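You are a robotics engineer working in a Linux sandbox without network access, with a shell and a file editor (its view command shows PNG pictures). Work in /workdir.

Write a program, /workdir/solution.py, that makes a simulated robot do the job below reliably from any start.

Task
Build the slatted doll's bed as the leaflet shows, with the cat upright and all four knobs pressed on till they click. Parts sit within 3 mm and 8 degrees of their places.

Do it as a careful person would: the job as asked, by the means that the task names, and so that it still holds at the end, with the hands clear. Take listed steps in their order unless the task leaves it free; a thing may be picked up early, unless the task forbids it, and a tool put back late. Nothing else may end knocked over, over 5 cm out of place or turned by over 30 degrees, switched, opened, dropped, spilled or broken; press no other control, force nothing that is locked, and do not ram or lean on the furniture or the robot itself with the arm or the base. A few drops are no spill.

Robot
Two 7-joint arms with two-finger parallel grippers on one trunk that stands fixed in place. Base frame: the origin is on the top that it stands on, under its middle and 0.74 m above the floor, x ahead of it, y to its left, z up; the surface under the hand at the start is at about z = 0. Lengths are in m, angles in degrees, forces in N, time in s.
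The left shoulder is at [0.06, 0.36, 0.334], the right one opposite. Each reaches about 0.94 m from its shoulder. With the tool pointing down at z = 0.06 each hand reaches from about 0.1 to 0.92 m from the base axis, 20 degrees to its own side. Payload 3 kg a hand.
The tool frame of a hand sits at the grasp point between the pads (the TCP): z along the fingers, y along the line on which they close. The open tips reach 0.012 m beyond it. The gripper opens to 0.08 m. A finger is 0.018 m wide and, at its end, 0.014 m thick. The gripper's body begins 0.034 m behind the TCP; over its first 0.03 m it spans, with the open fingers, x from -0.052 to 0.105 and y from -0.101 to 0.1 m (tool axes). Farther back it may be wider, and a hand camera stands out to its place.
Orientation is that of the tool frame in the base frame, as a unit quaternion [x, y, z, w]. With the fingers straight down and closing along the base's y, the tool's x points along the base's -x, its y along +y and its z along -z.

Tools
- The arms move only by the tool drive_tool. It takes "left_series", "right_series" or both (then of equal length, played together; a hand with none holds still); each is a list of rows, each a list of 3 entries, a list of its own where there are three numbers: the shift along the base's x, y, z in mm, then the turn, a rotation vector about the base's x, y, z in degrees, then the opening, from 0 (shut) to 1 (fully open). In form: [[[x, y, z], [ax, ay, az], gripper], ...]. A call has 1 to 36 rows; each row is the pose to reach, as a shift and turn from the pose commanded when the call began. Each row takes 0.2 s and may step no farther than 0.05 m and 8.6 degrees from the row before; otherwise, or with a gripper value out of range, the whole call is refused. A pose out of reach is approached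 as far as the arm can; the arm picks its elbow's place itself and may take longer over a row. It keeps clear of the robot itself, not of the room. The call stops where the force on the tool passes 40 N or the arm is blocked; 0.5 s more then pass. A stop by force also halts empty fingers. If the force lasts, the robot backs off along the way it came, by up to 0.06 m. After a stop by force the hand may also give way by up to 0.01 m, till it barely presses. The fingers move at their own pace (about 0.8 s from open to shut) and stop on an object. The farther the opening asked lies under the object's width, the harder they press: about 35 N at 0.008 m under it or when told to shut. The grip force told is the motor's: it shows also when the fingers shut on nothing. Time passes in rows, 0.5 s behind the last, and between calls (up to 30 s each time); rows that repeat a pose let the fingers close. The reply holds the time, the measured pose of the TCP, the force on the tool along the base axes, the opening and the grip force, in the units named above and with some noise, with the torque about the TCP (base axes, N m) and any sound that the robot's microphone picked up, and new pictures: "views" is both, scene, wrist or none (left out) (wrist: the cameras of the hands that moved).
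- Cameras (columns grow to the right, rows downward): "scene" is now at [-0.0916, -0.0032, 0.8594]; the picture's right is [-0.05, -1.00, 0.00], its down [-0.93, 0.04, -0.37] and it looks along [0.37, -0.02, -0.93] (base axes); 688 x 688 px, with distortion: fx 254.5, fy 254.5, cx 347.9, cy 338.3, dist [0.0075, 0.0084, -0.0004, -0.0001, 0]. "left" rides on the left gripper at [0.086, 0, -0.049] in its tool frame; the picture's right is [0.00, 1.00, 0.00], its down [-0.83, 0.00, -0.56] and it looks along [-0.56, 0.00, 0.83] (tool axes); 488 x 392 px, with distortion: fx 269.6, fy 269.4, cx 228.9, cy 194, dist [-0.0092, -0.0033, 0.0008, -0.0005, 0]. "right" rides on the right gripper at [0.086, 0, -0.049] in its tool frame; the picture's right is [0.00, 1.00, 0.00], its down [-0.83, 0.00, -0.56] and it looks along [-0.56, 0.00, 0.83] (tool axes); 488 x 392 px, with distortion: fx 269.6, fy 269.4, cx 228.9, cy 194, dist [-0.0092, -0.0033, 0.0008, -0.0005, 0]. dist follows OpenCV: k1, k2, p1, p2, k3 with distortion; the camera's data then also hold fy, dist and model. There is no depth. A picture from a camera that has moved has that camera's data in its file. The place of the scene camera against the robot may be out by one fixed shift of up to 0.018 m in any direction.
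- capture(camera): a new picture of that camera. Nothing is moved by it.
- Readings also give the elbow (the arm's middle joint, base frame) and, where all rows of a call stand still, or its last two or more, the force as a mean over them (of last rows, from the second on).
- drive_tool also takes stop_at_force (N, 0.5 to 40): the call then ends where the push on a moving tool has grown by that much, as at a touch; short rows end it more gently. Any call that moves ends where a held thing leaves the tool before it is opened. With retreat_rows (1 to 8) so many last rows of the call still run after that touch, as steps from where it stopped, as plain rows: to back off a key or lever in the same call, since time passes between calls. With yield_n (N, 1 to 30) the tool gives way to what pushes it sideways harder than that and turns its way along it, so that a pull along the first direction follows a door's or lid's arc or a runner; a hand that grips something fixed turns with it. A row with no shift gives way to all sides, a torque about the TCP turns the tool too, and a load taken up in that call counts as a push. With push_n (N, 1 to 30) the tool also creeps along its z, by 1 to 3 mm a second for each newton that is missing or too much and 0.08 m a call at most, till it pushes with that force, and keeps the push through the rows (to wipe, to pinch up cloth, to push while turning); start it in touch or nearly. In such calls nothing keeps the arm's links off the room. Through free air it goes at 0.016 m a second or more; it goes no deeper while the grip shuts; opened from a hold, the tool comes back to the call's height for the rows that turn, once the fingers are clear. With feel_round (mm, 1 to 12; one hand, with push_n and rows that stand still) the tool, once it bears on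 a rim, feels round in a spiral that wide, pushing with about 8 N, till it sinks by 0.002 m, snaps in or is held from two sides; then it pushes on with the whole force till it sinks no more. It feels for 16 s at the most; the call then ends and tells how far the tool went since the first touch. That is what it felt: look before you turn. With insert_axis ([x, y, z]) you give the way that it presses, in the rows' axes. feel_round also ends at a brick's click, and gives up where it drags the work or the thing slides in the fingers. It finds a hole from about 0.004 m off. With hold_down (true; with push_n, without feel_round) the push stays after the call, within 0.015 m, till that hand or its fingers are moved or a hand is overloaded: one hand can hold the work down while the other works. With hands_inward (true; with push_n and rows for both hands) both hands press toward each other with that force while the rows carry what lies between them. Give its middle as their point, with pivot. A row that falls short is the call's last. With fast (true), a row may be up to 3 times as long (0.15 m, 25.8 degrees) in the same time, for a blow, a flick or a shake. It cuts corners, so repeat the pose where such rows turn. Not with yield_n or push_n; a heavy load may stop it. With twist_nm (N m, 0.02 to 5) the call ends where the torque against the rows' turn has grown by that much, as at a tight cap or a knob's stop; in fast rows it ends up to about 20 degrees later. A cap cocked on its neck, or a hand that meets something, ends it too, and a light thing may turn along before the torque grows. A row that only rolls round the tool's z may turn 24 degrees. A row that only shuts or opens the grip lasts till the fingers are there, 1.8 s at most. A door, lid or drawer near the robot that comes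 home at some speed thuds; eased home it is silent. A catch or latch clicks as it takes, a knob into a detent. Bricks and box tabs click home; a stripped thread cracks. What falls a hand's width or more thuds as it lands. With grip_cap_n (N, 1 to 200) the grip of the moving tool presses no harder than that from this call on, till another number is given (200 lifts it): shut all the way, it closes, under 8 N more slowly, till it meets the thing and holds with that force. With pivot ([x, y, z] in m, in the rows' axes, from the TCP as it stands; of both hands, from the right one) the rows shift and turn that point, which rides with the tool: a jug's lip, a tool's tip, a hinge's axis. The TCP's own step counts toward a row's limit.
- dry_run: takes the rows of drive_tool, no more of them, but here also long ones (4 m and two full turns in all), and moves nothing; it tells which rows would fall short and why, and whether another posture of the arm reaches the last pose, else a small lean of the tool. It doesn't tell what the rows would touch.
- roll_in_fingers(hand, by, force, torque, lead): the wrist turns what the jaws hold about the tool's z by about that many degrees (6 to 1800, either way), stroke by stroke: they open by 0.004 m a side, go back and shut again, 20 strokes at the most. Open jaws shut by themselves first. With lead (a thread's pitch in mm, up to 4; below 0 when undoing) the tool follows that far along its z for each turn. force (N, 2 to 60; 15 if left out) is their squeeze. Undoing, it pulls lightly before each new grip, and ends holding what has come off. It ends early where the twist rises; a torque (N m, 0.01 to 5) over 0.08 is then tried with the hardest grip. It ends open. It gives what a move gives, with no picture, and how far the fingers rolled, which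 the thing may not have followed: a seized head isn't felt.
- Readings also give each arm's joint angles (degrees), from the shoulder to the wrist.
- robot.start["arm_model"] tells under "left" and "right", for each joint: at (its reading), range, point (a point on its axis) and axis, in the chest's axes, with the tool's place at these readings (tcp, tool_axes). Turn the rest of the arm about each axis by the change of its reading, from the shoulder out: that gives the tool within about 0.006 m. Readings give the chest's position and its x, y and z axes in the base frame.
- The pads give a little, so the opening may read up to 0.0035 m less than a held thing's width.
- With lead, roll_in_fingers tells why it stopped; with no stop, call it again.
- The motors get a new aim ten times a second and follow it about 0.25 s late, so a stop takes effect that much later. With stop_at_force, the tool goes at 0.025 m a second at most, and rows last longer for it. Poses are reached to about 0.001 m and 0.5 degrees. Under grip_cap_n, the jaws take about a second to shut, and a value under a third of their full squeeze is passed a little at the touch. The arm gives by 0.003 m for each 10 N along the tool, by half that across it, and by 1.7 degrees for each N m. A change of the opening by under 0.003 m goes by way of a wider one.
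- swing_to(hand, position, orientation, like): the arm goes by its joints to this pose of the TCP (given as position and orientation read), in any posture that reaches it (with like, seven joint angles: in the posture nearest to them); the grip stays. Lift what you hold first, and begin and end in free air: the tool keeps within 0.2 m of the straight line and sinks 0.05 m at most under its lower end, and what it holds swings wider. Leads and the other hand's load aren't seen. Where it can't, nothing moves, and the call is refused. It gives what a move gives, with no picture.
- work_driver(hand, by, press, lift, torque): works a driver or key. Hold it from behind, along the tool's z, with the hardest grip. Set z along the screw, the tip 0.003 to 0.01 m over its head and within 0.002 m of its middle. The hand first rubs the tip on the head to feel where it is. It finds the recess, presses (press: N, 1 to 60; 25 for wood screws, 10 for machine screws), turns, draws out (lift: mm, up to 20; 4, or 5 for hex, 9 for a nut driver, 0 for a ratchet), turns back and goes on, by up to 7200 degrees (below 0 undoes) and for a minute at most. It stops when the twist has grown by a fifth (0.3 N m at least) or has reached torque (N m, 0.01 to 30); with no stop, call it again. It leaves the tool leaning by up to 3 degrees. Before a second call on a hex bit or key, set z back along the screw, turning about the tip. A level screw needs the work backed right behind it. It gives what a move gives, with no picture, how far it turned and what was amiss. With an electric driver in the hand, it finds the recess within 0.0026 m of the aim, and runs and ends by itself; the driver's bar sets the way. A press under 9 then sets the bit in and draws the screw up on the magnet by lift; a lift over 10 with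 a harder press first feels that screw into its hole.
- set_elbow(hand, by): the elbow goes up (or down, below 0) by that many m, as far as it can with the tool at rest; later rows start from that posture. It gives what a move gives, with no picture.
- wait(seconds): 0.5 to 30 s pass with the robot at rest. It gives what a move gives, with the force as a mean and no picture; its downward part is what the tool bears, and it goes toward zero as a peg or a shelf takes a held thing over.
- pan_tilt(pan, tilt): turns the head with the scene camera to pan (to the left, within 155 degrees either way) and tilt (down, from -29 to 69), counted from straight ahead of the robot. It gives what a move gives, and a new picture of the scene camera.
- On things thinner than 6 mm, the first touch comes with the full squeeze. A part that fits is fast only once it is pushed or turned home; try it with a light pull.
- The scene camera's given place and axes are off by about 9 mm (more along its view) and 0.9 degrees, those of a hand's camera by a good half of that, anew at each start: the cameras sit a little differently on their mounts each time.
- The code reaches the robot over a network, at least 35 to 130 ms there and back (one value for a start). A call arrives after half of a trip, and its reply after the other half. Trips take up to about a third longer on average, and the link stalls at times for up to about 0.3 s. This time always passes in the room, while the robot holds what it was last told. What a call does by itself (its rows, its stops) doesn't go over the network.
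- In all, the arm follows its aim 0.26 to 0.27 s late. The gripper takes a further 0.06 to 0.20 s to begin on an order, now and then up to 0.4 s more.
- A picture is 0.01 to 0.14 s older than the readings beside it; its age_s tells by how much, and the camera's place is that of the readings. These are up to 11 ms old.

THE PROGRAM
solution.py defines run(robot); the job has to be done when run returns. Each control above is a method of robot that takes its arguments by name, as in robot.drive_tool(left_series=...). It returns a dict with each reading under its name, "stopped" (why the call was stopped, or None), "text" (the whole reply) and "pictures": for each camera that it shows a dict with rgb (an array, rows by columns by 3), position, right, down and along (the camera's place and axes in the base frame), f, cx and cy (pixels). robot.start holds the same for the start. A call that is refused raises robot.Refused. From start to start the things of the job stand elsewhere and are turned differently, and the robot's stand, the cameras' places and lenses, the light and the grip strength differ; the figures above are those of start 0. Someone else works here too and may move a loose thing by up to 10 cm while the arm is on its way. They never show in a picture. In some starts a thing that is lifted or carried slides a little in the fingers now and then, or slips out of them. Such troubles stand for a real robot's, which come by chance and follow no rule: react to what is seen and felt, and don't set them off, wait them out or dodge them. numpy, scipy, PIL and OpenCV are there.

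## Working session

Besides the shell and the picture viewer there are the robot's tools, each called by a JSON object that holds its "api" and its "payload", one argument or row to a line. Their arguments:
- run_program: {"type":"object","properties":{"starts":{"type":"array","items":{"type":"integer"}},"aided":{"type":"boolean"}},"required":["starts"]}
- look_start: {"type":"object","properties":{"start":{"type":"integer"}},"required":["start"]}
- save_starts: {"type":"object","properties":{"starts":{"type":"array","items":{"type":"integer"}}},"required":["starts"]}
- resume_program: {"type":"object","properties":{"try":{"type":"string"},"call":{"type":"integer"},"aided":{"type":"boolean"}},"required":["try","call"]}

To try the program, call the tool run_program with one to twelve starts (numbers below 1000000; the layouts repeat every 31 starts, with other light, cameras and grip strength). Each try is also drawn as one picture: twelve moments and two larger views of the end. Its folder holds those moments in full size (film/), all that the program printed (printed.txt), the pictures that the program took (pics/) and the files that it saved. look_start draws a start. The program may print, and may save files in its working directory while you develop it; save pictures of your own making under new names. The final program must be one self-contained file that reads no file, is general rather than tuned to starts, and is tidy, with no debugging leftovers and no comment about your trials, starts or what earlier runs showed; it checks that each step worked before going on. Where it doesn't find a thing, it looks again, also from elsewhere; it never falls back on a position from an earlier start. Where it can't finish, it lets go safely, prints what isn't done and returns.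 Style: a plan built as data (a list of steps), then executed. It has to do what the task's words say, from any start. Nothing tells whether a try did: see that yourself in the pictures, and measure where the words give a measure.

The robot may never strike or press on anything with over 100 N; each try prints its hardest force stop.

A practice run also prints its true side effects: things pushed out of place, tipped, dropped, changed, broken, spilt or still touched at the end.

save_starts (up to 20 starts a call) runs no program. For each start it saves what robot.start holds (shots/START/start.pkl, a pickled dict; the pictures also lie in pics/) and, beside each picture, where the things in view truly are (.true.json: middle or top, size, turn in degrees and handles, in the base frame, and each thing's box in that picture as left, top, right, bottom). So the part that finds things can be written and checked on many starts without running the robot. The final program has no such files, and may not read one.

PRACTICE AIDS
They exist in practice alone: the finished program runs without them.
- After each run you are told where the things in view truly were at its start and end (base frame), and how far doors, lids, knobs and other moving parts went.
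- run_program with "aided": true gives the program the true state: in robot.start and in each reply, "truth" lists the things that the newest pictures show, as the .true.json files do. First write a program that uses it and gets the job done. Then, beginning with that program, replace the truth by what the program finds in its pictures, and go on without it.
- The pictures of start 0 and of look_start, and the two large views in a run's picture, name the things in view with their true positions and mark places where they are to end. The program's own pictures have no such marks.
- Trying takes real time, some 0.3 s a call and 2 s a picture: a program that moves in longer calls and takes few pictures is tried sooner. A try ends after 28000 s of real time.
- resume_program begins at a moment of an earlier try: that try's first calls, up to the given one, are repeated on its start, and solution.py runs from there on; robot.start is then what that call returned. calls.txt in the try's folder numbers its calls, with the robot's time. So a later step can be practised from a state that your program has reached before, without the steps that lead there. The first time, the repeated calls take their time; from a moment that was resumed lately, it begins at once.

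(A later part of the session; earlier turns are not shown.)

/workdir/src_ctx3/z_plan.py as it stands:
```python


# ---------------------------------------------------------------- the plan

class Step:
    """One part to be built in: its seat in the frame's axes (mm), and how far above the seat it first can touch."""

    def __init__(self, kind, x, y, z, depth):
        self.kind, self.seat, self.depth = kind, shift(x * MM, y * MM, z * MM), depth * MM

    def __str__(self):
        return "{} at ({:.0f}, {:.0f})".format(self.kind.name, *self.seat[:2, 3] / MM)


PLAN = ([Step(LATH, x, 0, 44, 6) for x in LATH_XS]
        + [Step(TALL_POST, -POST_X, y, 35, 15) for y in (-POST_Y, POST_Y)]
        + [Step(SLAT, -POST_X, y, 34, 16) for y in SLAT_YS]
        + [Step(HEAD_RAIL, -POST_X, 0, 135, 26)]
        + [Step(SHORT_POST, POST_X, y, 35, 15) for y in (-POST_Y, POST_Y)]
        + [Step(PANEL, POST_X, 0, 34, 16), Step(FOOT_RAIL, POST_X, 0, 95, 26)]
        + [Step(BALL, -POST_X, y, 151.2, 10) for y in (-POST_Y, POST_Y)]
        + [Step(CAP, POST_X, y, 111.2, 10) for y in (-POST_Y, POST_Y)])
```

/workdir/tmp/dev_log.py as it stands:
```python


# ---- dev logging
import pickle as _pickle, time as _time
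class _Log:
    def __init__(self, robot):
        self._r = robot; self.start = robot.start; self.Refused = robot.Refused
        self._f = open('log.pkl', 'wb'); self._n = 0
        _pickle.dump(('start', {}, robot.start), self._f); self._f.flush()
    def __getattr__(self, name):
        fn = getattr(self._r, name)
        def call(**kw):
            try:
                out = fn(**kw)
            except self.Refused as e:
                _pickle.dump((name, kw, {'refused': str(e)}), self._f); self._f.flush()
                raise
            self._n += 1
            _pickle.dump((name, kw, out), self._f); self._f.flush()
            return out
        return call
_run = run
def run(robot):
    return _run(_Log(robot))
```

View /workdir/runs/034_start9330/film.png

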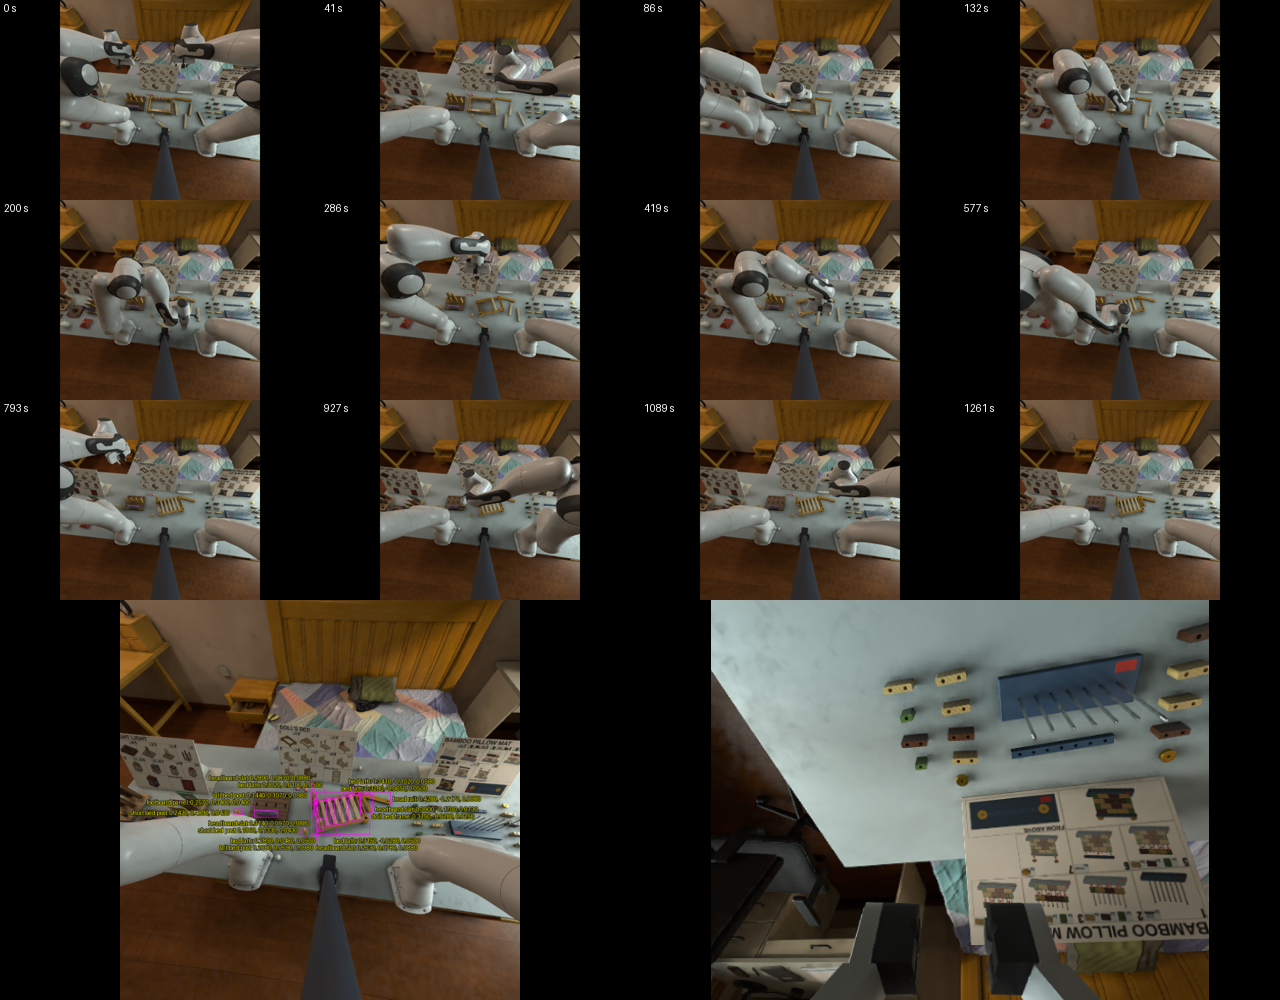

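```bash
cd /workdir && wc -l src/*.py && cat build.sh
```

```text
    95 src/a_head.py
    73 src/b_kin.py
   138 src/c_boxes.py
   198 src/d_shape.py
   207 src/e_view.py
   137 src/f_reach.py
   136 src/g_rig.py
    52 src/h_calibrate.py
   253 src/i_find.py
   208 src/j_bench.py
   182 src/k_grasp.py
   151 src/l_eyes.py
   264 src/m_route.py
   392 src/n_build.py
    40 src/z_plan.py
  2526 total
#!/bin/bash
# usage: build.sh exp FILE | dev [FILE] | final
cd /workdir
case $1 in
 exp) cat src/[a-y]_*.py $2 tmp/dev_log.py > solution.py;;
 dev) cat src/[a-z]_*.py $2 tmp/dev_log.py > solution.py;;
 final) cat src/[a-z]_*.py | grep -v '#DEV$' > solution.py;;
esac
python -m py_compile solution.py && wc -l solution.py
```

```bash
cd /workdir && cat src/m_route.py
```

```text
# ---------------------------------------------------------------- which part goes where next, and by which hand

HOVER = 0.014
AT_REST, IN_SEAT = 0.004, 0.0015
COST_LIMIT, HARD = 40.0, 25.0
CANTS = (0, -4, 4, -8, 8)
DRAGS = {FRAME: (0.03, 0.06, 0.1, 0.15), HOLDER: (0.02, 0.03, 0.041)}
PART_DRAGS = (0.012, 0.025, 0.05, 0.08, 0.12, 0.17)
HOLDER_LEEWAY = 0.042


class Move:
    """A part's way in one hand: from a stance at it to a stance at a seat, or at a resting place on the table.
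    Without a target it is only taken up, and where it goes is planned afterwards."""

    def __init__(self, cost, part, source, target=None, seat=None, place=None):
        self.cost, self.part, self.source, self.target, self.seat, self.place = cost, part, source, target, seat, place


class Drag:
    """A thing's slide over the table: by a grip on a part that is stuck in it, or with the fingertips on its top."""

    def __init__(self, cost, thing, offset, handle, stance):
        self.cost, self.thing, self.offset, self.handle, self.stance = cost, thing, offset, handle, stance


def cost_of(move):
    return move.cost if move else COST_LIMIT + 20


def relay_cost(part):
    """What it counts against a way that the part is put down on it. The panel hardly stands on its edge."""
    return 25.0 if part.kind is PANEL else 5.0


class Router:
    """Plans moves on the bench as it is at one moment, each for one arm while the other is parked."""

    def __init__(self, bench, banned):
        self.bench, self.banned, self.sites = bench, banned, {}

    def after(self, steps, *kept):
        """The router for the bench as it will be once these steps are done, but for some parts kept loose."""
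        bench, kinds = copy.copy(self.bench), [step.kind for step in steps]
        bench.built = bench.built + [Thing(step.kind, seat) for step in steps for seat in self.bench.open_seats(step)]
        bench.loose = [part for part in bench.loose if part.kind not in kinds or part in kept]
        return Router(bench, self.banned)

    def site(self, key, hand, kind, at, rise, ease, left_out, grips, cants=(0,)):
        if (key, hand, grips) not in self.sites:
            arm = Arm(hand, self.bench.obstacles(*left_out), parked_boxes(OTHER[hand]))
            self.sites[key, hand, grips] = Site(arm, kind, at, grips or grips_of(kind), rise, ease, self.banned[hand], cants)
        return self.sites[key, hand, grips]

    def at_rest(self, hand, part, *left_out, grips=None):
        can_roll = (part in self.bench.loose and grips is None and part.kind.alike < ROUND and part.kind is not PANEL
                    and abs(part.at[2, part.kind.shape.long_axis]) < 0.9)
        site = self.site(part, hand, part.kind, part.at, 0.04, AT_REST, (part,) + left_out, grips, CANTS if can_roll else (0,))
        if grips is None and part in self.bench.loose and self.bench.is_covered(part):
            site.costs[:] = np.inf
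        return site

    def at_seat(self, hand, step, seat, grips=None):
        there = [part for part in self.bench.built if part.at is seat]
        return self.site(id(seat), hand, step.kind, self.bench.frame.at @ seat, step.joint.depth + HOVER, IN_SEAT, there, grips)

    def at_built(self, hand, part):
        return self.site(part, hand, part.kind, self.bench.frame.at @ part.at, 0.04, IN_SEAT, [part], None)

    def hold_on(self, part):
        """The best stance for a grip on a part that is built in, or None."""
        found = [best_stances([self.at_built(hand, part)], COST_LIMIT) for hand in HANDS]
        stances = min(found, key=lambda item: item[0])[1]
        return stances and stances[0]

    def can_take(self, part):
        return any(best_stances([self.at_rest(hand, part)], COST_LIMIT / 2)[1] for hand in HANDS)

    def straight(self, step, part, seats, *left_out):
        """The cheapest move that takes a part straight to one of these seats, or None."""
        best = None
        for hand, seat in itertools.product(HANDS, seats):
            cost, stances = best_stances([self.at_rest(hand, part, *left_out), self.at_seat(hand, step, seat)],
                                         min(COST_LIMIT, cost_of(best)))
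            best = Move(cost, part, *stances, seat) if stances else best
        return best

    def resting_places(self, part, most=10):
        """For each way a part can rest, poses on the table that have much room round them and lie well for both
        arms. The best come first."""
        kind, places = part.kind, []
        grid = np.array([shift(x, y) for x in np.arange(0.14, 0.58, 0.025) for y in np.arange(-0.6, 0.75, 0.025)])
        around = self.bench.obstacles(part) + MAST + PEDESTALS
        tall = around[around.where[:, 2, 3] + around.half[:, 2] > 0.035].grown(0.025)
        for number, rest in enumerate(kind.rests):
            centred, found, kept = shift(*-apply(rest, kind.shape.middle)[:2]) @ rest, [], []
            for yaw in range(0, 360 // kind.alike if abs(rest[2, 2]) > 0.9 else 360, 45):
                poses = grid @ turn("z", yaw) @ centred
                room = room_at(poses, kind.shape.boxes, around + tall, 0.05)
                costs = np.linalg.norm(grid[:, :2, 3] - [0.36, 0], axis=1) - 10 * room + 0.25 * number
                found += list(zip(costs[room > 0.015], poses[room > 0.015]))
            for cost, at in sorted(found, key=lambda item: item[0]):
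                if all(distance > 0.1 or angle > 30 for distance, angle in (apart(at, other) for _, other in kept)):
                    kept.append((cost, at))
                    if len(kept) == most:
                        break
            places += kept
        return [Thing(kind, at) for _, at in sorted(places, key=lambda item: item[0])]

    def relay(self, step, part, later):
        """The cheapest move of a part to a resting place from which, by that later router, it gets to a seat."""
        hands = [hand for hand in HANDS if best_stances([self.at_rest(hand, part)], COST_LIMIT)[1]]
        moves = []
        for place in self.resting_places(part) if hands else ():
            for hand in hands:
                cost, stances = best_stances([self.at_rest(hand, part), self.at_rest(hand, place, part)], COST_LIMIT)
                onward = stances and later.straight(step, place, self.bench.open_seats(step), part)
                moves += [Move(cost + onward.cost, part, *stances, place=place)] if onward else []
            if len(moves) >= 4:
                break
        return min(moves, key=cost_of, default=None)

    def pluck(self, part):
        """The cheapest move that gets a part up from where it is at all, or None."""
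        found = [best_stances([self.at_rest(hand, part, grips=rough_grips_of(part.kind))], COST_LIMIT) for hand in HANDS]
        extra = COST_LIMIT * self.bench.is_covered(part)
        return min((Move(cost + extra, part, *stances) for cost, stances in found if stances), key=cost_of, default=None)

    def prospect(self, step, part):
        """What it would cost to get a part into one of a step's seats, straight or by way of the table."""
        seats = self.bench.open_seats(step)
        taking, seating = (min(best_stances([site], COST_LIMIT)[0] for site in sites) for sites in (
            [self.at_rest(hand, part) for hand in HANDS], [self.at_seat(hand, step, seat) for hand in HANDS for seat in seats]))
        if taking + seating > COST_LIMIT:
            return np.inf
        return min(cost_of(self.straight(step, part, seats)), taking + seating + 5 + relay_cost(part))

    def handles(self, thing):
        """What a thing can be dragged by, as (cost, part, stance), the cheapest first."""
        bench, found = self.bench, []
        for hand in HANDS:
            if thing is bench.frame:
                sites = [(part, self.at_built(hand, part)) for part in bench.built if part.kind is LATH]
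            elif thing is bench.holder:
                sites = [(part, self.at_rest(hand, part)) for part in bench.loose if part.in_holder and part.kind is not PANEL]
            else:
                sites = [(thing, self.at_rest(hand, thing, grips=press_grips(thing)))] if thing.middle[2] < 0.012 else []
            for part, site in sites:
                cost, stances = best_stances([site], COST_LIMIT / 2)
                found += [(cost + 3 * (part.kind is SLAT), part, stances[0])] if stances else []
        return sorted(found, key=lambda item: item[0])

    def drags(self, thing):
        """The drags of a thing, the shortest first, on which it and the arm keep clear of all else."""
        bench, handles = self.bench, self.handles(thing)
        riders = bench.riders(thing)
        others, load = bench.obstacles(*riders), bench.known(*(other for other in bench.things() if other not in riders))
        around = others + MAST + PEDESTALS
        least = min(gaps(load, around).min() - 0.001, 0.004)
        for distance, angle in itertools.product(DRAGS.get(thing.kind, PART_DRAGS) if handles else (), range(0, 360, 20)):
            offset = apply(turn("z", angle), (distance, 0, 0))
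            way = np.array([shift(*offset * share) for share in np.linspace(0, 1, int(distance / 0.01) + 2)])
            is_too_far = thing.kind is HOLDER and np.linalg.norm(thing.middle + offset - bench.holder_home) > HOLDER_LEEWAY
            if is_too_far or gaps(load.moved(way), around).min() < least:
                continue
            options = []
            for cost, handle, stance in handles:
                arm = Arm(stance.hand, others, parked_boxes(OTHER[stance.hand]), stance.opening)
                things, body = arm.hand_room(way @ stance.tool)
                joints = arm.posture(stance.tool, stance.above, 40.0)[0]
                if (things.min() > min(things[0] - 0.001, 0.004) and body.min() > min(body[0] - 0.001, BODY_MARGIN)
                        and joints is not None and arm.column(stance.tool, joints, offset)):
                    lever = stance.tool[:3, 3] - thing.middle
                    cost += abs(np.cross(lever, unit(offset))[2]) / 0.01 + 2 * abs(stance.tool[:3, 0] @ unit(offset))
                    options.append(Drag(cost, thing, offset, handle, stance))
            if options:
                yield min(options, key=cost_of)

    def best_drag(self, steps, part, thing):
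        """The drag of a thing that best opens a part's way into a seat of the last of the steps."""
        now, best = self.after(steps[:-1], part).prospect(steps[-1], part), None
        for drag in self.drags(thing):
            bench = self.bench.slid(drag.thing, drag.offset)
            there = bench.loose[self.bench.loose.index(part)]
            then = Router(bench, self.banned).after(steps[:-1], there).prospect(steps[-1], there)
            drag.cost = then + drag.cost / 4 + 30 * np.linalg.norm(drag.offset)
            best = drag if then < now - 5 and drag.cost < cost_of(best) else best
            if cost_of(best) < 12:
                break
        return best

    def rescue(self, steps):
        """A move or a drag for the sake of a part for a later one of these steps, which would be shut in by then."""
        bench = self.bench
        for number, step in list(enumerate(steps))[1:]:
            for part in (part for part in bench.parts(step.kind) if not part.is_free):
                later, move = self.after(steps[:number]), None
                if part.kind is PANEL and part.in_holder:
                    if later.prospect(step, part) > COST_LIMIT / 2:
                        move = self.best_drag(steps[:number + 1], part, bench.holder)
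                elif gaps(part.boxes, bench.frame.boxes, 0.2).min() < 0.13 and not later.can_take(part):
                    move = self.relay(step, part, later)
                    if not move:
                        continue
                if move:
                    return move
                part.is_free = True
        return None

    def way_out(self, step, move):
        """For a step whose next move is hard, or that has none: a drag that opens a better one, or else a part
        taken up anyhow to be put in a better place."""
        bench, parts = self.bench, self.bench.parts(step.kind)
        if not any(best_stances([self.at_seat(hand, step, seat)], COST_LIMIT / 2)[1]
                   for hand in HANDS for seat in bench.open_seats(step)):
            easiest = min(parts, key=lambda part: cost_of(self.pluck(part)))
            return min(move, self.best_drag([step], easiest, bench.frame), key=cost_of)
        move = move or min(map(self.pluck, parts), key=cost_of)
        for part in parts:
            things = [bench.holder, bench.frame] if part.in_holder else [part, bench.holder, bench.frame]
            for thing in filter(None, things):
                if cost_of(move) > COST_LIMIT / 2 and gaps(thing.boxes, part.boxes, 0.2).min() < 0.15:
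                    move = min(move, self.best_drag([step], part, thing), key=cost_of)
        return move

    def next_move(self, step):
        """The next move for a step. Parts and seats that would be harder to get at later on come first."""
        parts, seats, full = self.bench.parts(step.kind), self.bench.open_seats(step), self.after([step])
        moves = [move for move in (self.straight(step, part, seats) for part in parts) if move]
        if len(seats) == len(parts) == 2 and moves:
            pairs = [(self.straight(step, parts[i], [seats[j]]), full.straight(step, parts[1 - i], [seats[1 - j]]))
                     for i in (0, 1) for j in (0, 1)]
            moves = [min((pair for pair in pairs if pair[0]), key=lambda pair: 1.1 * pair[0].cost + cost_of(pair[1]))[0]]
        elif len(seats) > 1 and moves:
            part = min(moves, key=lambda move: 1.2 * move.cost - cost_of(full.straight(step, move.part, seats))).part
            moves = [move for move in (self.straight(step, part, [seat]) for seat in seats) if move]
            moves = [min(moves, key=lambda move: move.cost - 0.8 * min(
                [COST_LIMIT] + [best_stances([full.at_seat(hand, step, move.seat)])[0] for hand in HANDS]))]
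        if not moves or moves[0].cost > COST_LIMIT / 2:
            for part in [move.part for move in moves] or parts:
                move = self.relay(step, part, self)
                moves += [Move(move.cost + relay_cost(part), part, move.source, move.target, place=move.place)] if move else []
        move = min(moves, key=cost_of, default=None)
        return move if cost_of(move) < HARD else self.way_out(step, move)

    def onward(self, hand, held, width, step):
        """The move for a part that is in the hand: to a seat of this step, if there is one, or else back into the
        holder or to the table."""
        grips, moves = Grips(inverse(held.at), width, 0.0), []
        for seat in self.bench.open_seats(step) if step else ():
            cost, stances = best_stances([self.at_seat(hand, step, seat, grips)], COST_LIMIT)
            moves += [Move(cost, held, None, stances[0], seat)] if stances else []
        if not moves and held.origin.in_holder and (held.kind is PANEL or not held.is_askew):
            cost, stances = best_stances([self.at_rest(hand, held.origin, grips=grips)], COST_LIMIT)
            moves += [Move(cost, held, None, stances[0], place=held.origin)] if stances else []
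        for place in () if moves else self.resting_places(held):
            rolls = [place.at @ held.kind.shape.rolled(cant) for cant in (0, -28, 28, -45, 45)]
            at = min(rolls, key=lambda at: np.abs((at @ held.kind.likenesses @ grips.tools[0])[:, 2, 1]).min().round(1))
            release = Thing(held.kind, shift(z=-rest_height(held.kind, at)) @ at)
            cost, stances = best_stances([self.at_rest(hand, release, grips=grips)], COST_LIMIT)
            moves += [Move(cost + len(moves) / 2, held, None, stances[0], place=place)] if stances else []
        return min(moves, key=cost_of, default=None)
```

```bash
cd /workdir && cat src/z_plan.py
```

```text
# ---------------------------------------------------------------- the plan

class Step:
    """A step of the leaflet: parts of one kind, their seats in the frame's axes (given in mm), and how they go in."""

    def __init__(self, name, kind, xs, ys, z, joint):
        self.name, self.kind, self.joint = name, kind, joint
        self.seats = [shift(x * MM, y * MM, z * MM) for x in xs for y in ys]


HEAD, FOOT, MIDDLE, SIDES = [-POST_X], [POST_X], [0], [-POST_Y, POST_Y]
PLAN = [
    Step("lay the laths in the frame", LATH, LATH_XS, MIDDLE, 44, Joint(6, 12, 0.7)),
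    Step("stand the tall posts at the head", TALL_POST, HEAD, SIDES, 35, Joint(15, 11, 6)),
    Step("stand the slats between them", SLAT, HEAD, SLAT_YS, 34, Joint(16, 11, 6)),
    Step("put the head rail on", HEAD_RAIL, HEAD, MIDDLE, 135, Joint(26, 14, 1)),
    Step("stand the short posts at the foot", SHORT_POST, FOOT, SIDES, 35, Joint(15, 11, 6)),
    Step("stand the cat panel between them", PANEL, FOOT, MIDDLE, 34, Joint(16, 11, 3)),
    Step("put the foot rail on", FOOT_RAIL, FOOT, MIDDLE, 95, Joint(26, 14, 1)),
    Step("press the ball knobs on at the head", BALL, HEAD, SIDES, 151.2, Joint(10, 7.5, 6.5, clicks=True)),
    Step("press the flat knobs on at the foot", CAP, FOOT, SIDES, 111.2, Joint(10, 7.5, 6.5, clicks=True)),
]


def run(robot):
    builder = Builder(robot)
    try:
        builder.survey()
        dump(builder)  #DEV
        for number in range(len(PLAN)):
            builder.carry_out(PLAN[number:])
    except Trouble as trouble:
        print(f"Stopped: {trouble}.")
    finally:
        builder.stand_clear()
    left = [step.name for step in PLAN if builder.bench.open_seats(step)]
    left += ["press a knob on again"] * bool(builder.to_press)
    print("Not done: " + "; ".join(left) + "." if left else "The bed is built.")
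```

```bash
cd /workdir && cat src/n_build.py
```

```text
# ---------------------------------------------------------------- taking parts up and building them in

DOWNWARD = np.array([0.0, 0.0, -1.0])
IN_HAND_SPREAD = (0.002, 0.002, 0.002, 0.03, 0.03, 0.03)
MOST_MOVES, MOST_FAILURES = 36, 12


class Joint:
    """How a part goes into its place, by heights above it (given in mm): at which it can first touch, under which it
    is safe to let go, and under which it surely is in."""

    def __init__(self, depth, safe, sure, clicks=False):
        self.depth, self.safe, self.sure, self.clicks = depth * MM, safe * MM, sure * MM, clicks


SOCKET = Joint(12, 7, 4)


class Misplaced(Trouble):
    """Something near a point is not as it was last seen."""

    def __init__(self, words, point):
        super().__init__(words)
        self.point = point


def squared(at, grip):
    """A part's pose in the tool's axes after the pads have centred it and turned it square to them."""
    closing = at[:3, :3] @ grip[:3, 1]
    pad = apply(at @ grip, PAD_MIDDLE)
    square = Rotation.align_vectors([(0, 1, 0)], [closing])[0].as_matrix()
    return shift(pad[0], 0, pad[2]) @ pose(axes=square) @ shift(*-pad) @ at


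class Builder(Mover):
    """Carries out the moves that the router plans."""

    def __init__(self, robot):
        super().__init__(robot)
        self.banned, self.active = {hand: [] for hand in HANDS}, HANDS[0]
        self.alarms, self.to_press, self.plainness = [], [], 0.0

    def router(self):
        return Router(self.bench, self.banned)

    @contextlib.contextmanager
    def trying(self, stance):
        """A stance that the arm doesn't get to is not planned again."""
        self.active = stance.hand
        try:
            yield
        except Unreached:
            self.banned[stance.hand].append(stance.tool)
            raise

    def go_above(self, stance):
        self.park(OTHER[stance.hand])
        self.travel(stance.hand, stance.above, shift(z=stance.rise) @ stance.tool)

    def locate(self, view, part):
        """Fixes a part's pose from one picture, and tells whether that shows it well enough. Where the part was
        missed once and found again, a poor picture raises no second alarm."""
        blockers = self.bench.known(part)
        at, score = part.followed([view], blockers, 0.005)
        painted, shown = paint_share([view], part.kind, at, blockers)
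        note(" seen %.2f p%.2f s%.1f" % (score, painted, shown), (at - part.at)[:2, 3].round(4) / MM, end="")  #DEV
        is_new = all(np.linalg.norm(part.middle - spot) > 0.004 for spot in self.alarms)
        if score < 0.33 and shown > 0.35 and (painted < 0.5 or score < 0.2) and is_new:
            self.alarms.append(part.middle)
            self.bench.miss(part)
            raise Misplaced(f"a {part.kind.name} is not where it was", part.middle)
        part.at = at if score > 0.36 else part.at
        return score > 0.36

    def aim_at(self, part, stance):
        """Looks at a part from the side and from above, and gives the tool's pose for gripping it."""
        hand, closing = stance.hand, stance.tool[:3, 1]
        across, hold = unit(np.cross(closing, UP)), inverse(part.at) @ stance.tool
        azimuth = np.degrees(np.arctan2(closing[1], closing[0]))
        side = self.look(hand, part.middle, 0.11 + 0.7 * part.kind.shape.radius, (azimuth, azimuth + 180), 30.0)
        is_sided = side and self.locate(side, part)
        from_side = part.at
        self.go_above(stance)
        self.locate(self.rig.view(hand), part)
        if is_sided:
            part.at = shift(*across * (across @ (from_side - part.at)[:3, 3])) @ part.at
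        return part.at @ hold

    def back_off(self, stance, level):
        """Opens the jaws, and draws the hand up from the level at which it grips."""
        rig, hand = self.rig, stance.hand
        rig.set_jaws(hand, stance.opening)
        rig.slide(hand, (0, 0, level + stance.rise - rig.tool(hand)[2, 3]))

    def grip(self, part, stance, slack=0.0):
        """Goes down to a part, loose or built in, and shuts the jaws on it; they may close by a slack more than
        its width lets expect. Gives the level of the tool."""
        rig, bench, hand = self.rig, self.bench, stance.hand
        if not 0 <= rig.jaws[hand] - stance.opening < 0.001:
            rig.set_jaws(hand, stance.opening)
        if part in bench.built:
            hold = inverse(bench.frame.at) @ stance.tool
            self.go_above(stance)
            self.sight(hand)
            tool = bench.frame.at @ hold
        else:
            tool = self.aim_at(part, stance)
        rig.place_tool(hand, shift(z=stance.rise) @ tool)
        stopped = rig.slide(hand, tool[:3, 3] - rig.tool(hand)[:3, 3], 0.005, stop_at_force=8)
        if apart(rig.tool(hand), tool)[0] > 0.003:
            self.banned[hand].append(tool)
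            self.back_off(stance, tool[2, 3])
            raise Misplaced(f"the hand did not get down to a {part.kind.name} ({stopped})", tool[:3, 3])
        rig.set_jaws(hand, 0)
        note(" w%.1f" % ((rig.width(hand) - stance.width) / MM), stopped or "", end="")  #DEV
        if not -0.0036 - slack < rig.width(hand) - stance.width < stance.excess + 0.002:
            self.back_off(stance, tool[2, 3])
            raise Misplaced(f"the fingers did not close on a {part.kind.name}", tool[:3, 3])
        return tool[2, 3]

    def take(self, move):
        """Grips a loose part and lifts it; out of its socket only if the holder doesn't come along."""
        rig, part, stance, is_rough = self.rig, move.part, move.source, move.target is None
        hand, alike = stance.hand, inverse(part.at) @ stance.at
        level = self.grip(part, stance, is_rough * stance.width / 2)
        held = Thing(part.kind, squared(inverse(rig.tool(hand)) @ part.at @ alike, stance.grip))
        held.origin, held.is_askew = part, is_rough or rig.width(hand) > stance.width + 0.0005
        if part.in_holder:
            rig.rows(hand, np.outer(np.minimum(np.arange(1, 11), 6), (0, 0, 0.0026)))
            note(" Fz", rig.force(hand)[2], end="")  #DEV
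            if rig.force(hand)[2] < -2.2:
                rig.slide(hand, (0, 0, level - rig.tool(hand)[2, 3]), 0.002, stop_at_force=8)
                self.back_off(stance, level)
                raise Misplaced(f"a {part.kind.name} sticks in the holder", self.bench.holder.middle)
        self.bench.loose.remove(part)
        self.held[hand], rig.holding[hand] = held, rig.width(hand)
        self.plainness = self.shows_in_hand(hand, rig.view(hand))
        rig.slide(hand, (0, 0, level + stance.rise - rig.tool(hand)[2, 3]))

    def shows_in_hand(self, hand, view):
        """How plainly the hand's own camera shows its part where it should be."""
        held = self.held[hand]
        return follow_freely([view], held.kind, view.tool @ held.at, Boxes(), IN_HAND_SPREAD, 1.0)[1]

    def drag(self, move):
        """Slides a thing over the table, and looks where it has got to."""
        rig, stance, hand = self.rig, move.stance, move.stance.hand
        if move.handle is move.thing:
            stance.opening = 0.0
            rig.set_jaws(hand, 0)
            tool = self.aim_at(move.thing, stance)
            rig.place_tool(hand, shift(z=0.012) @ tool)
            rig.slide(hand, DOWNWARD * 0.016, 0.001, stop_at_force=2)
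            note(" press", ((rig.tool(hand) - tool)[:3, 3] / MM).round(1), end="")  #DEV
            level, options = tool[2, 3], dict(push_n=3, insert_axis=DOWNWARD.tolist())
        else:
            level, options = self.grip(move.handle, stance), dict(stop_at_force=15)
        start = rig.tool(hand)
        stopped = rig.slide(hand, move.offset, 0.005, **options)
        offset = (rig.tool(hand) - start)[:3, 3] * [1, 1, 0]
        note(" slid", (offset / MM).round(1), rig.force(hand), stopped, end="")  #DEV
        self.back_off(stance, level)
        self.bench = self.bench.slid(move.thing, offset)
        self.review(hand, move.thing.middle + offset)

    def sight(self, hand):
        """Measures the frame from where the hand hovers over it, and gives the picture."""
        bench, view = self.bench, self.rig.view(hand)
        at, score = track_frame([view], bench.frame.at, bench.known(bench.frame) + self.load(hand).moved(view.tool))
        note(" | frame %.2f" % score, ((at - bench.frame.at)[:2, 3] / MM).round(1), round(apart(at, bench.frame.at)[1], 2), end="")  #DEV
        if score < 0.55:
            raise Misplaced("the frame is not where it was", bench.frame.middle)
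        bench.frame.at = at
        return view

    def press(self, hand, forces):
        """Presses down, ever harder, till a knob clicks."""
        for force in forces:
            if not self.rig.has_clicked():
                self.rig.slide(hand, DOWNWARD * 0.008, 0.001, stop_at_force=force)
                note(" press", force, (self.rig.tool(hand)[:3, 3] / MM).round(1), end="")  #DEV

    def lower(self, hand, goal, joint):
        """Lowers the held part into a joint, feeling for the way in where it lands beside it. Tells whether it
        went in; if not, it is lifted again. Its height reads too high if it has slid in the fingers."""
        rig, held = self.rig, self.held[hand]

        def height():
            return 0.0 if rig.has_clicked() else (rig.tool(hand) @ held.at)[2, 3] - goal[2, 3]

        self.heed_pops()
        rig.place_tool(hand, shift(z=joint.depth + 0.008) @ goal @ inverse(held.at))
        rig.slide(hand, DOWNWARD * (height() + 0.003), 0.001, stop_at_force=4)
        note(" >", ((rig.tool(hand) @ held.at - goal)[:3, 3] / MM).round(1), end="")  #DEV
        for reach, limit in ((3, joint.sure), (5, joint.safe)):
            if height() > limit:
                t = rig.reading["t"]  #DEV
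                rig.rows(hand, np.zeros((3, 3)), push_n=4, feel_round=reach, insert_axis=DOWNWARD.tolist())
                note(" feel", round(rig.reading["t"] - t), ((rig.tool(hand) @ held.at - goal)[:3, 3] / MM).round(1), end="")  #DEV
        if joint.clicks and height() < joint.safe:
            self.press(hand, (8, 14))
        note("", rig.sounds or "", end="")  #DEV
        if -0.002 < height() < joint.safe:
            return True
        rig.slide(hand, (0, 0, max(joint.depth + HOVER - height(), HOVER)), 0.004)
        return False

    def insert(self, hand, step, turned):
        """Lowers the held part into its seat, in two tries at the most. A lath that has swung round in the
        fingers would feel as if it were in, so the picture has to show it in place."""
        for _ in range(2):
            view = self.sight(hand)
            note(" hand %.2f/%.2f" % (self.shows_in_hand(hand, view), self.plainness), end="")  #DEV
            if step.kind is LATH and self.shows_in_hand(hand, view) < min(0.42, 0.6 * self.plainness):
                break
            if self.lower(hand, self.bench.frame.at @ turned, step.joint):
                return
        self.held[hand].is_askew = True
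        raise Trouble(f"a {step.kind.name} would not go in")

    def heed_pops(self):
        """A pop tells that some knob has come off its click: all that are on are then to be pressed again."""
        if "pop" in self.rig.sounds:
            self.to_press = [part for part in self.bench.built if part.kind in (BALL, CAP)]
        self.rig.sounds.clear()

    def press_anew(self, knob, stance, forces):
        """Grips a knob that sits on its dowel, and presses it. Tells whether it clicked."""
        level = self.grip(knob, stance)
        self.press(stance.hand, forces)
        self.back_off(stance, level)
        return self.rig.has_clicked()

    def let_go(self, stance, at):
        """Opens the jaws on a part that rests at a pose, and draws the hand up clear of it."""
        rig, hand = self.rig, stance.hand
        top = apply(at, self.held[hand].kind.shape.corners)[:, 2].max()
        self.held[hand] = None
        rig.set_jaws(hand, stance.opening)
        rig.slide(hand, (0, 0, max(0.02, top + 0.032 - rig.tool(hand)[2, 3])))

    def set_down(self, move):
        """Puts the held part back into the holder, or lowers it till it touches the table."""
        rig, stance, hand = self.rig, move.target, move.target.hand
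        held = self.held[hand]
        self.go_above(stance)
        if not move.place.in_holder:
            rig.slide(hand, DOWNWARD * (stance.rise - 0.012), stop_at_force=8)
            rig.slide(hand, DOWNWARD * 0.018, 0.001, stop_at_force=3)
            note(" down", ((rig.tool(hand) @ held.at - stance.at)[:3, 3] / MM).round(1), end="")  #DEV
        elif not self.lower(hand, stance.at, SOCKET):
            held.origin.in_holder = False
            raise Trouble(f"a {held.kind.name} would not go back into the holder")
        self.let_go(stance, stance.at)
        self.bench.loose.append(move.place)
        if held.is_askew:
            self.review(hand, move.place.middle)

    def deliver(self, move, step):
        """Takes the held part to where a move ends. A knob that doesn't click counts as loose till it does."""
        bench, stance = self.bench, move.target
        if move.seat is None:
            return self.set_down(move)
        turned = inverse(bench.frame.at) @ stance.at
        self.go_above(stance)
        self.insert(stance.hand, step, turned)
        self.let_go(stance, bench.frame.at @ turned)
        if step.joint.clicks and not self.rig.has_clicked():
            self.heed_pops()
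            bench.loose.append(Thing(step.kind, stance.at))
            if not self.press_anew(bench.loose[-1], stance, (8, 14)):
                raise Trouble(f"a {step.kind.name} has not clicked on")
            bench.loose.pop()
        self.heed_pops()
        bench.built.append(Thing(step.kind, move.seat))
        if not step.joint.clicks:
            self.check(step)

    def choose(self, steps):
        """The next move for the first of the steps that are left."""
        router, step, held = self.router(), steps[0], self.held[self.active]
        parts = self.bench.parts(step.kind)
        if held:
            is_wanted = held.kind is step.kind and not held.is_askew
            move = router.onward(self.active, held, self.rig.width(self.active), step if is_wanted else None)
        elif parts:
            move = router.rescue(steps) or router.next_move(step)
        else:
            raise Misplaced(f"a {step.kind.name} is nowhere to be seen", self.bench.frame.middle)
        if move is None:
            self.banned = {hand: [] for hand in HANDS}
            raise Misplaced(f"no hand can bring a {step.kind.name} to its seat", (parts + [self.bench.frame])[0].middle)
        return move

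    def advance(self, steps):
        """Makes one move for the first of the steps that are left."""
        if self.to_press and not self.held[self.active]:
            stance = self.router().hold_on(self.to_press[0])
            if not stance:
                raise Trouble("no hand can press a knob again")
            note("\nPRESS", stance.hand[0], round(self.rig.reading["t"]), end="")  #DEV
            with self.trying(stance):
                self.press_anew(self.to_press[0], stance, (8,))
            note("", self.rig.sounds, end="")  #DEV
            self.to_press.pop(0)
            return self.heed_pops()
        move = self.choose(steps)
        if isinstance(move, Drag):
            note("\nDRAG", move.thing.kind.name, (move.offset / MM).round(), move.handle.kind.name, move.stance.hand[0], round(self.rig.reading["t"]), "c%.1f" % move.cost, end="")  #DEV
            with self.trying(move.stance):
                return self.drag(move)
        note("\n" + move.part.kind.name, "pluck" if move.target is None else "rest" if move.seat is None else (move.seat[:2, 3] / MM).round(), (move.target or move.source).hand[0], round(self.rig.reading["t"]), "c%.1f" % move.cost, end="")  #DEV
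        if move.source:
            with self.trying(move.source):
                self.take(move)
        if move.target and not (move.seat is not None and self.held[self.active].is_askew):
            with self.trying(move.target):
                self.deliver(move, steps[0])

    def check(self, step):
        """Looks whether a step's parts sit in their seats. One that doesn't counts as loose again, or as lacking."""
        bench, views = self.bench, []
        doubtful = [part for part in bench.built if part.kind is step.kind]
        for aside in (0, 50, -50):
            sides = [(yaw_of(bench.frame.at) + aside, yaw_of(bench.frame.at) + aside + 180)]
            middles = [apply(bench.frame.at, part.middle) for part in doubtful]
            for view in self.look_round(self.active, np.mean(middles, 0), 0.2, sides, 45.0) if doubtful else ():
                at, score = track_frame([view], bench.frame.at, bench.known(bench.frame))
                note("\n CHECK frame %.2f" % score, end="")  #DEV
                bench.frame.at = at if score > 0.55 else bench.frame.at
                fits = [bench.fit_at_seat([view], part, SEATED_SPREAD) for part in doubtful]
                doubtful = [part for part, (_, score, off) in zip(doubtful, fits) if score < 0.5 or off > LEVEL_TOLERANCE]
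                views.append(view)
        for part in doubtful if len(views) > 1 else ():
            at, score, off = bench.fit_at_seat(views, part, FREE_SPREAD)
            painted, shown = paint_share(views, part.kind, bench.frame.at @ part.at, bench.known(part))
            note(" ALL painted %.2f" % painted, end="")  #DEV
            if score > LIKELY and off > LEVEL_TOLERANCE:
                bench.built.remove(part)
                bench.loose.append(Thing(part.kind, at))
            elif score <= LIKELY and painted < 0.5 < shown:
                bench.built.remove(part)
        if any(part not in bench.built for part in doubtful):
            raise Misplaced(f"a {step.kind.name} is not in its seat", bench.frame.middle)

    def carry_out(self, steps):
        """Does the first of the steps that are left, trying again after whatever goes wrong on the way."""
        moves, failures = 0, 0
        while self.bench.open_seats(steps[0]) or self.to_press:
            moves += 1
            if moves > MOST_MOVES:
                raise Trouble(f"no way was found to {steps[0].name}")
            try:
                self.advance(steps)
            except Trouble as trouble:
                note("\n !", repr(trouble), self.rig.reading["t"], self.rig.tool(self.active)[:3, 3].round(3))  #DEV
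                failures += 1
                if failures > MOST_FAILURES:
                    raise
                self.recover(trouble)

    def recover(self, trouble):
        """Finds out how things stand after a trouble."""
        hand = self.active
        if isinstance(trouble, Dropped):
            self.held[hand] = None
            self.rig.set_jaws(hand, 0.04)
            self.review(hand, self.rig.tool(hand)[:3, 3])
        elif isinstance(trouble, Misplaced):
            try:
                self.review(hand, trouble.point)
            except Dropped as drop:
                self.recover(drop)

    def stand_clear(self):
        """Puts down what is still held, and takes both hands away from the work."""
        rig, hand = self.rig, self.active
        with contextlib.suppress(Trouble):
            move = self.held[hand] and self.router().onward(hand, self.held[hand], rig.width(hand), None)
            if move:
                self.set_down(move)
        with contextlib.suppress(Trouble):
            if rig.holding[hand]:
                rig.slide(hand, DOWNWARD * rig.tool(hand)[2, 3], 0.004, stop_at_force=3)
                rig.set_jaws(hand, rig.width(hand) + 0.012)
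                rig.slide(hand, (0, 0, 0.06))
        self.held[hand] = None
        for hand in (hand, OTHER[hand]):
            with contextlib.suppress(Trouble):
                self.park(hand)
```

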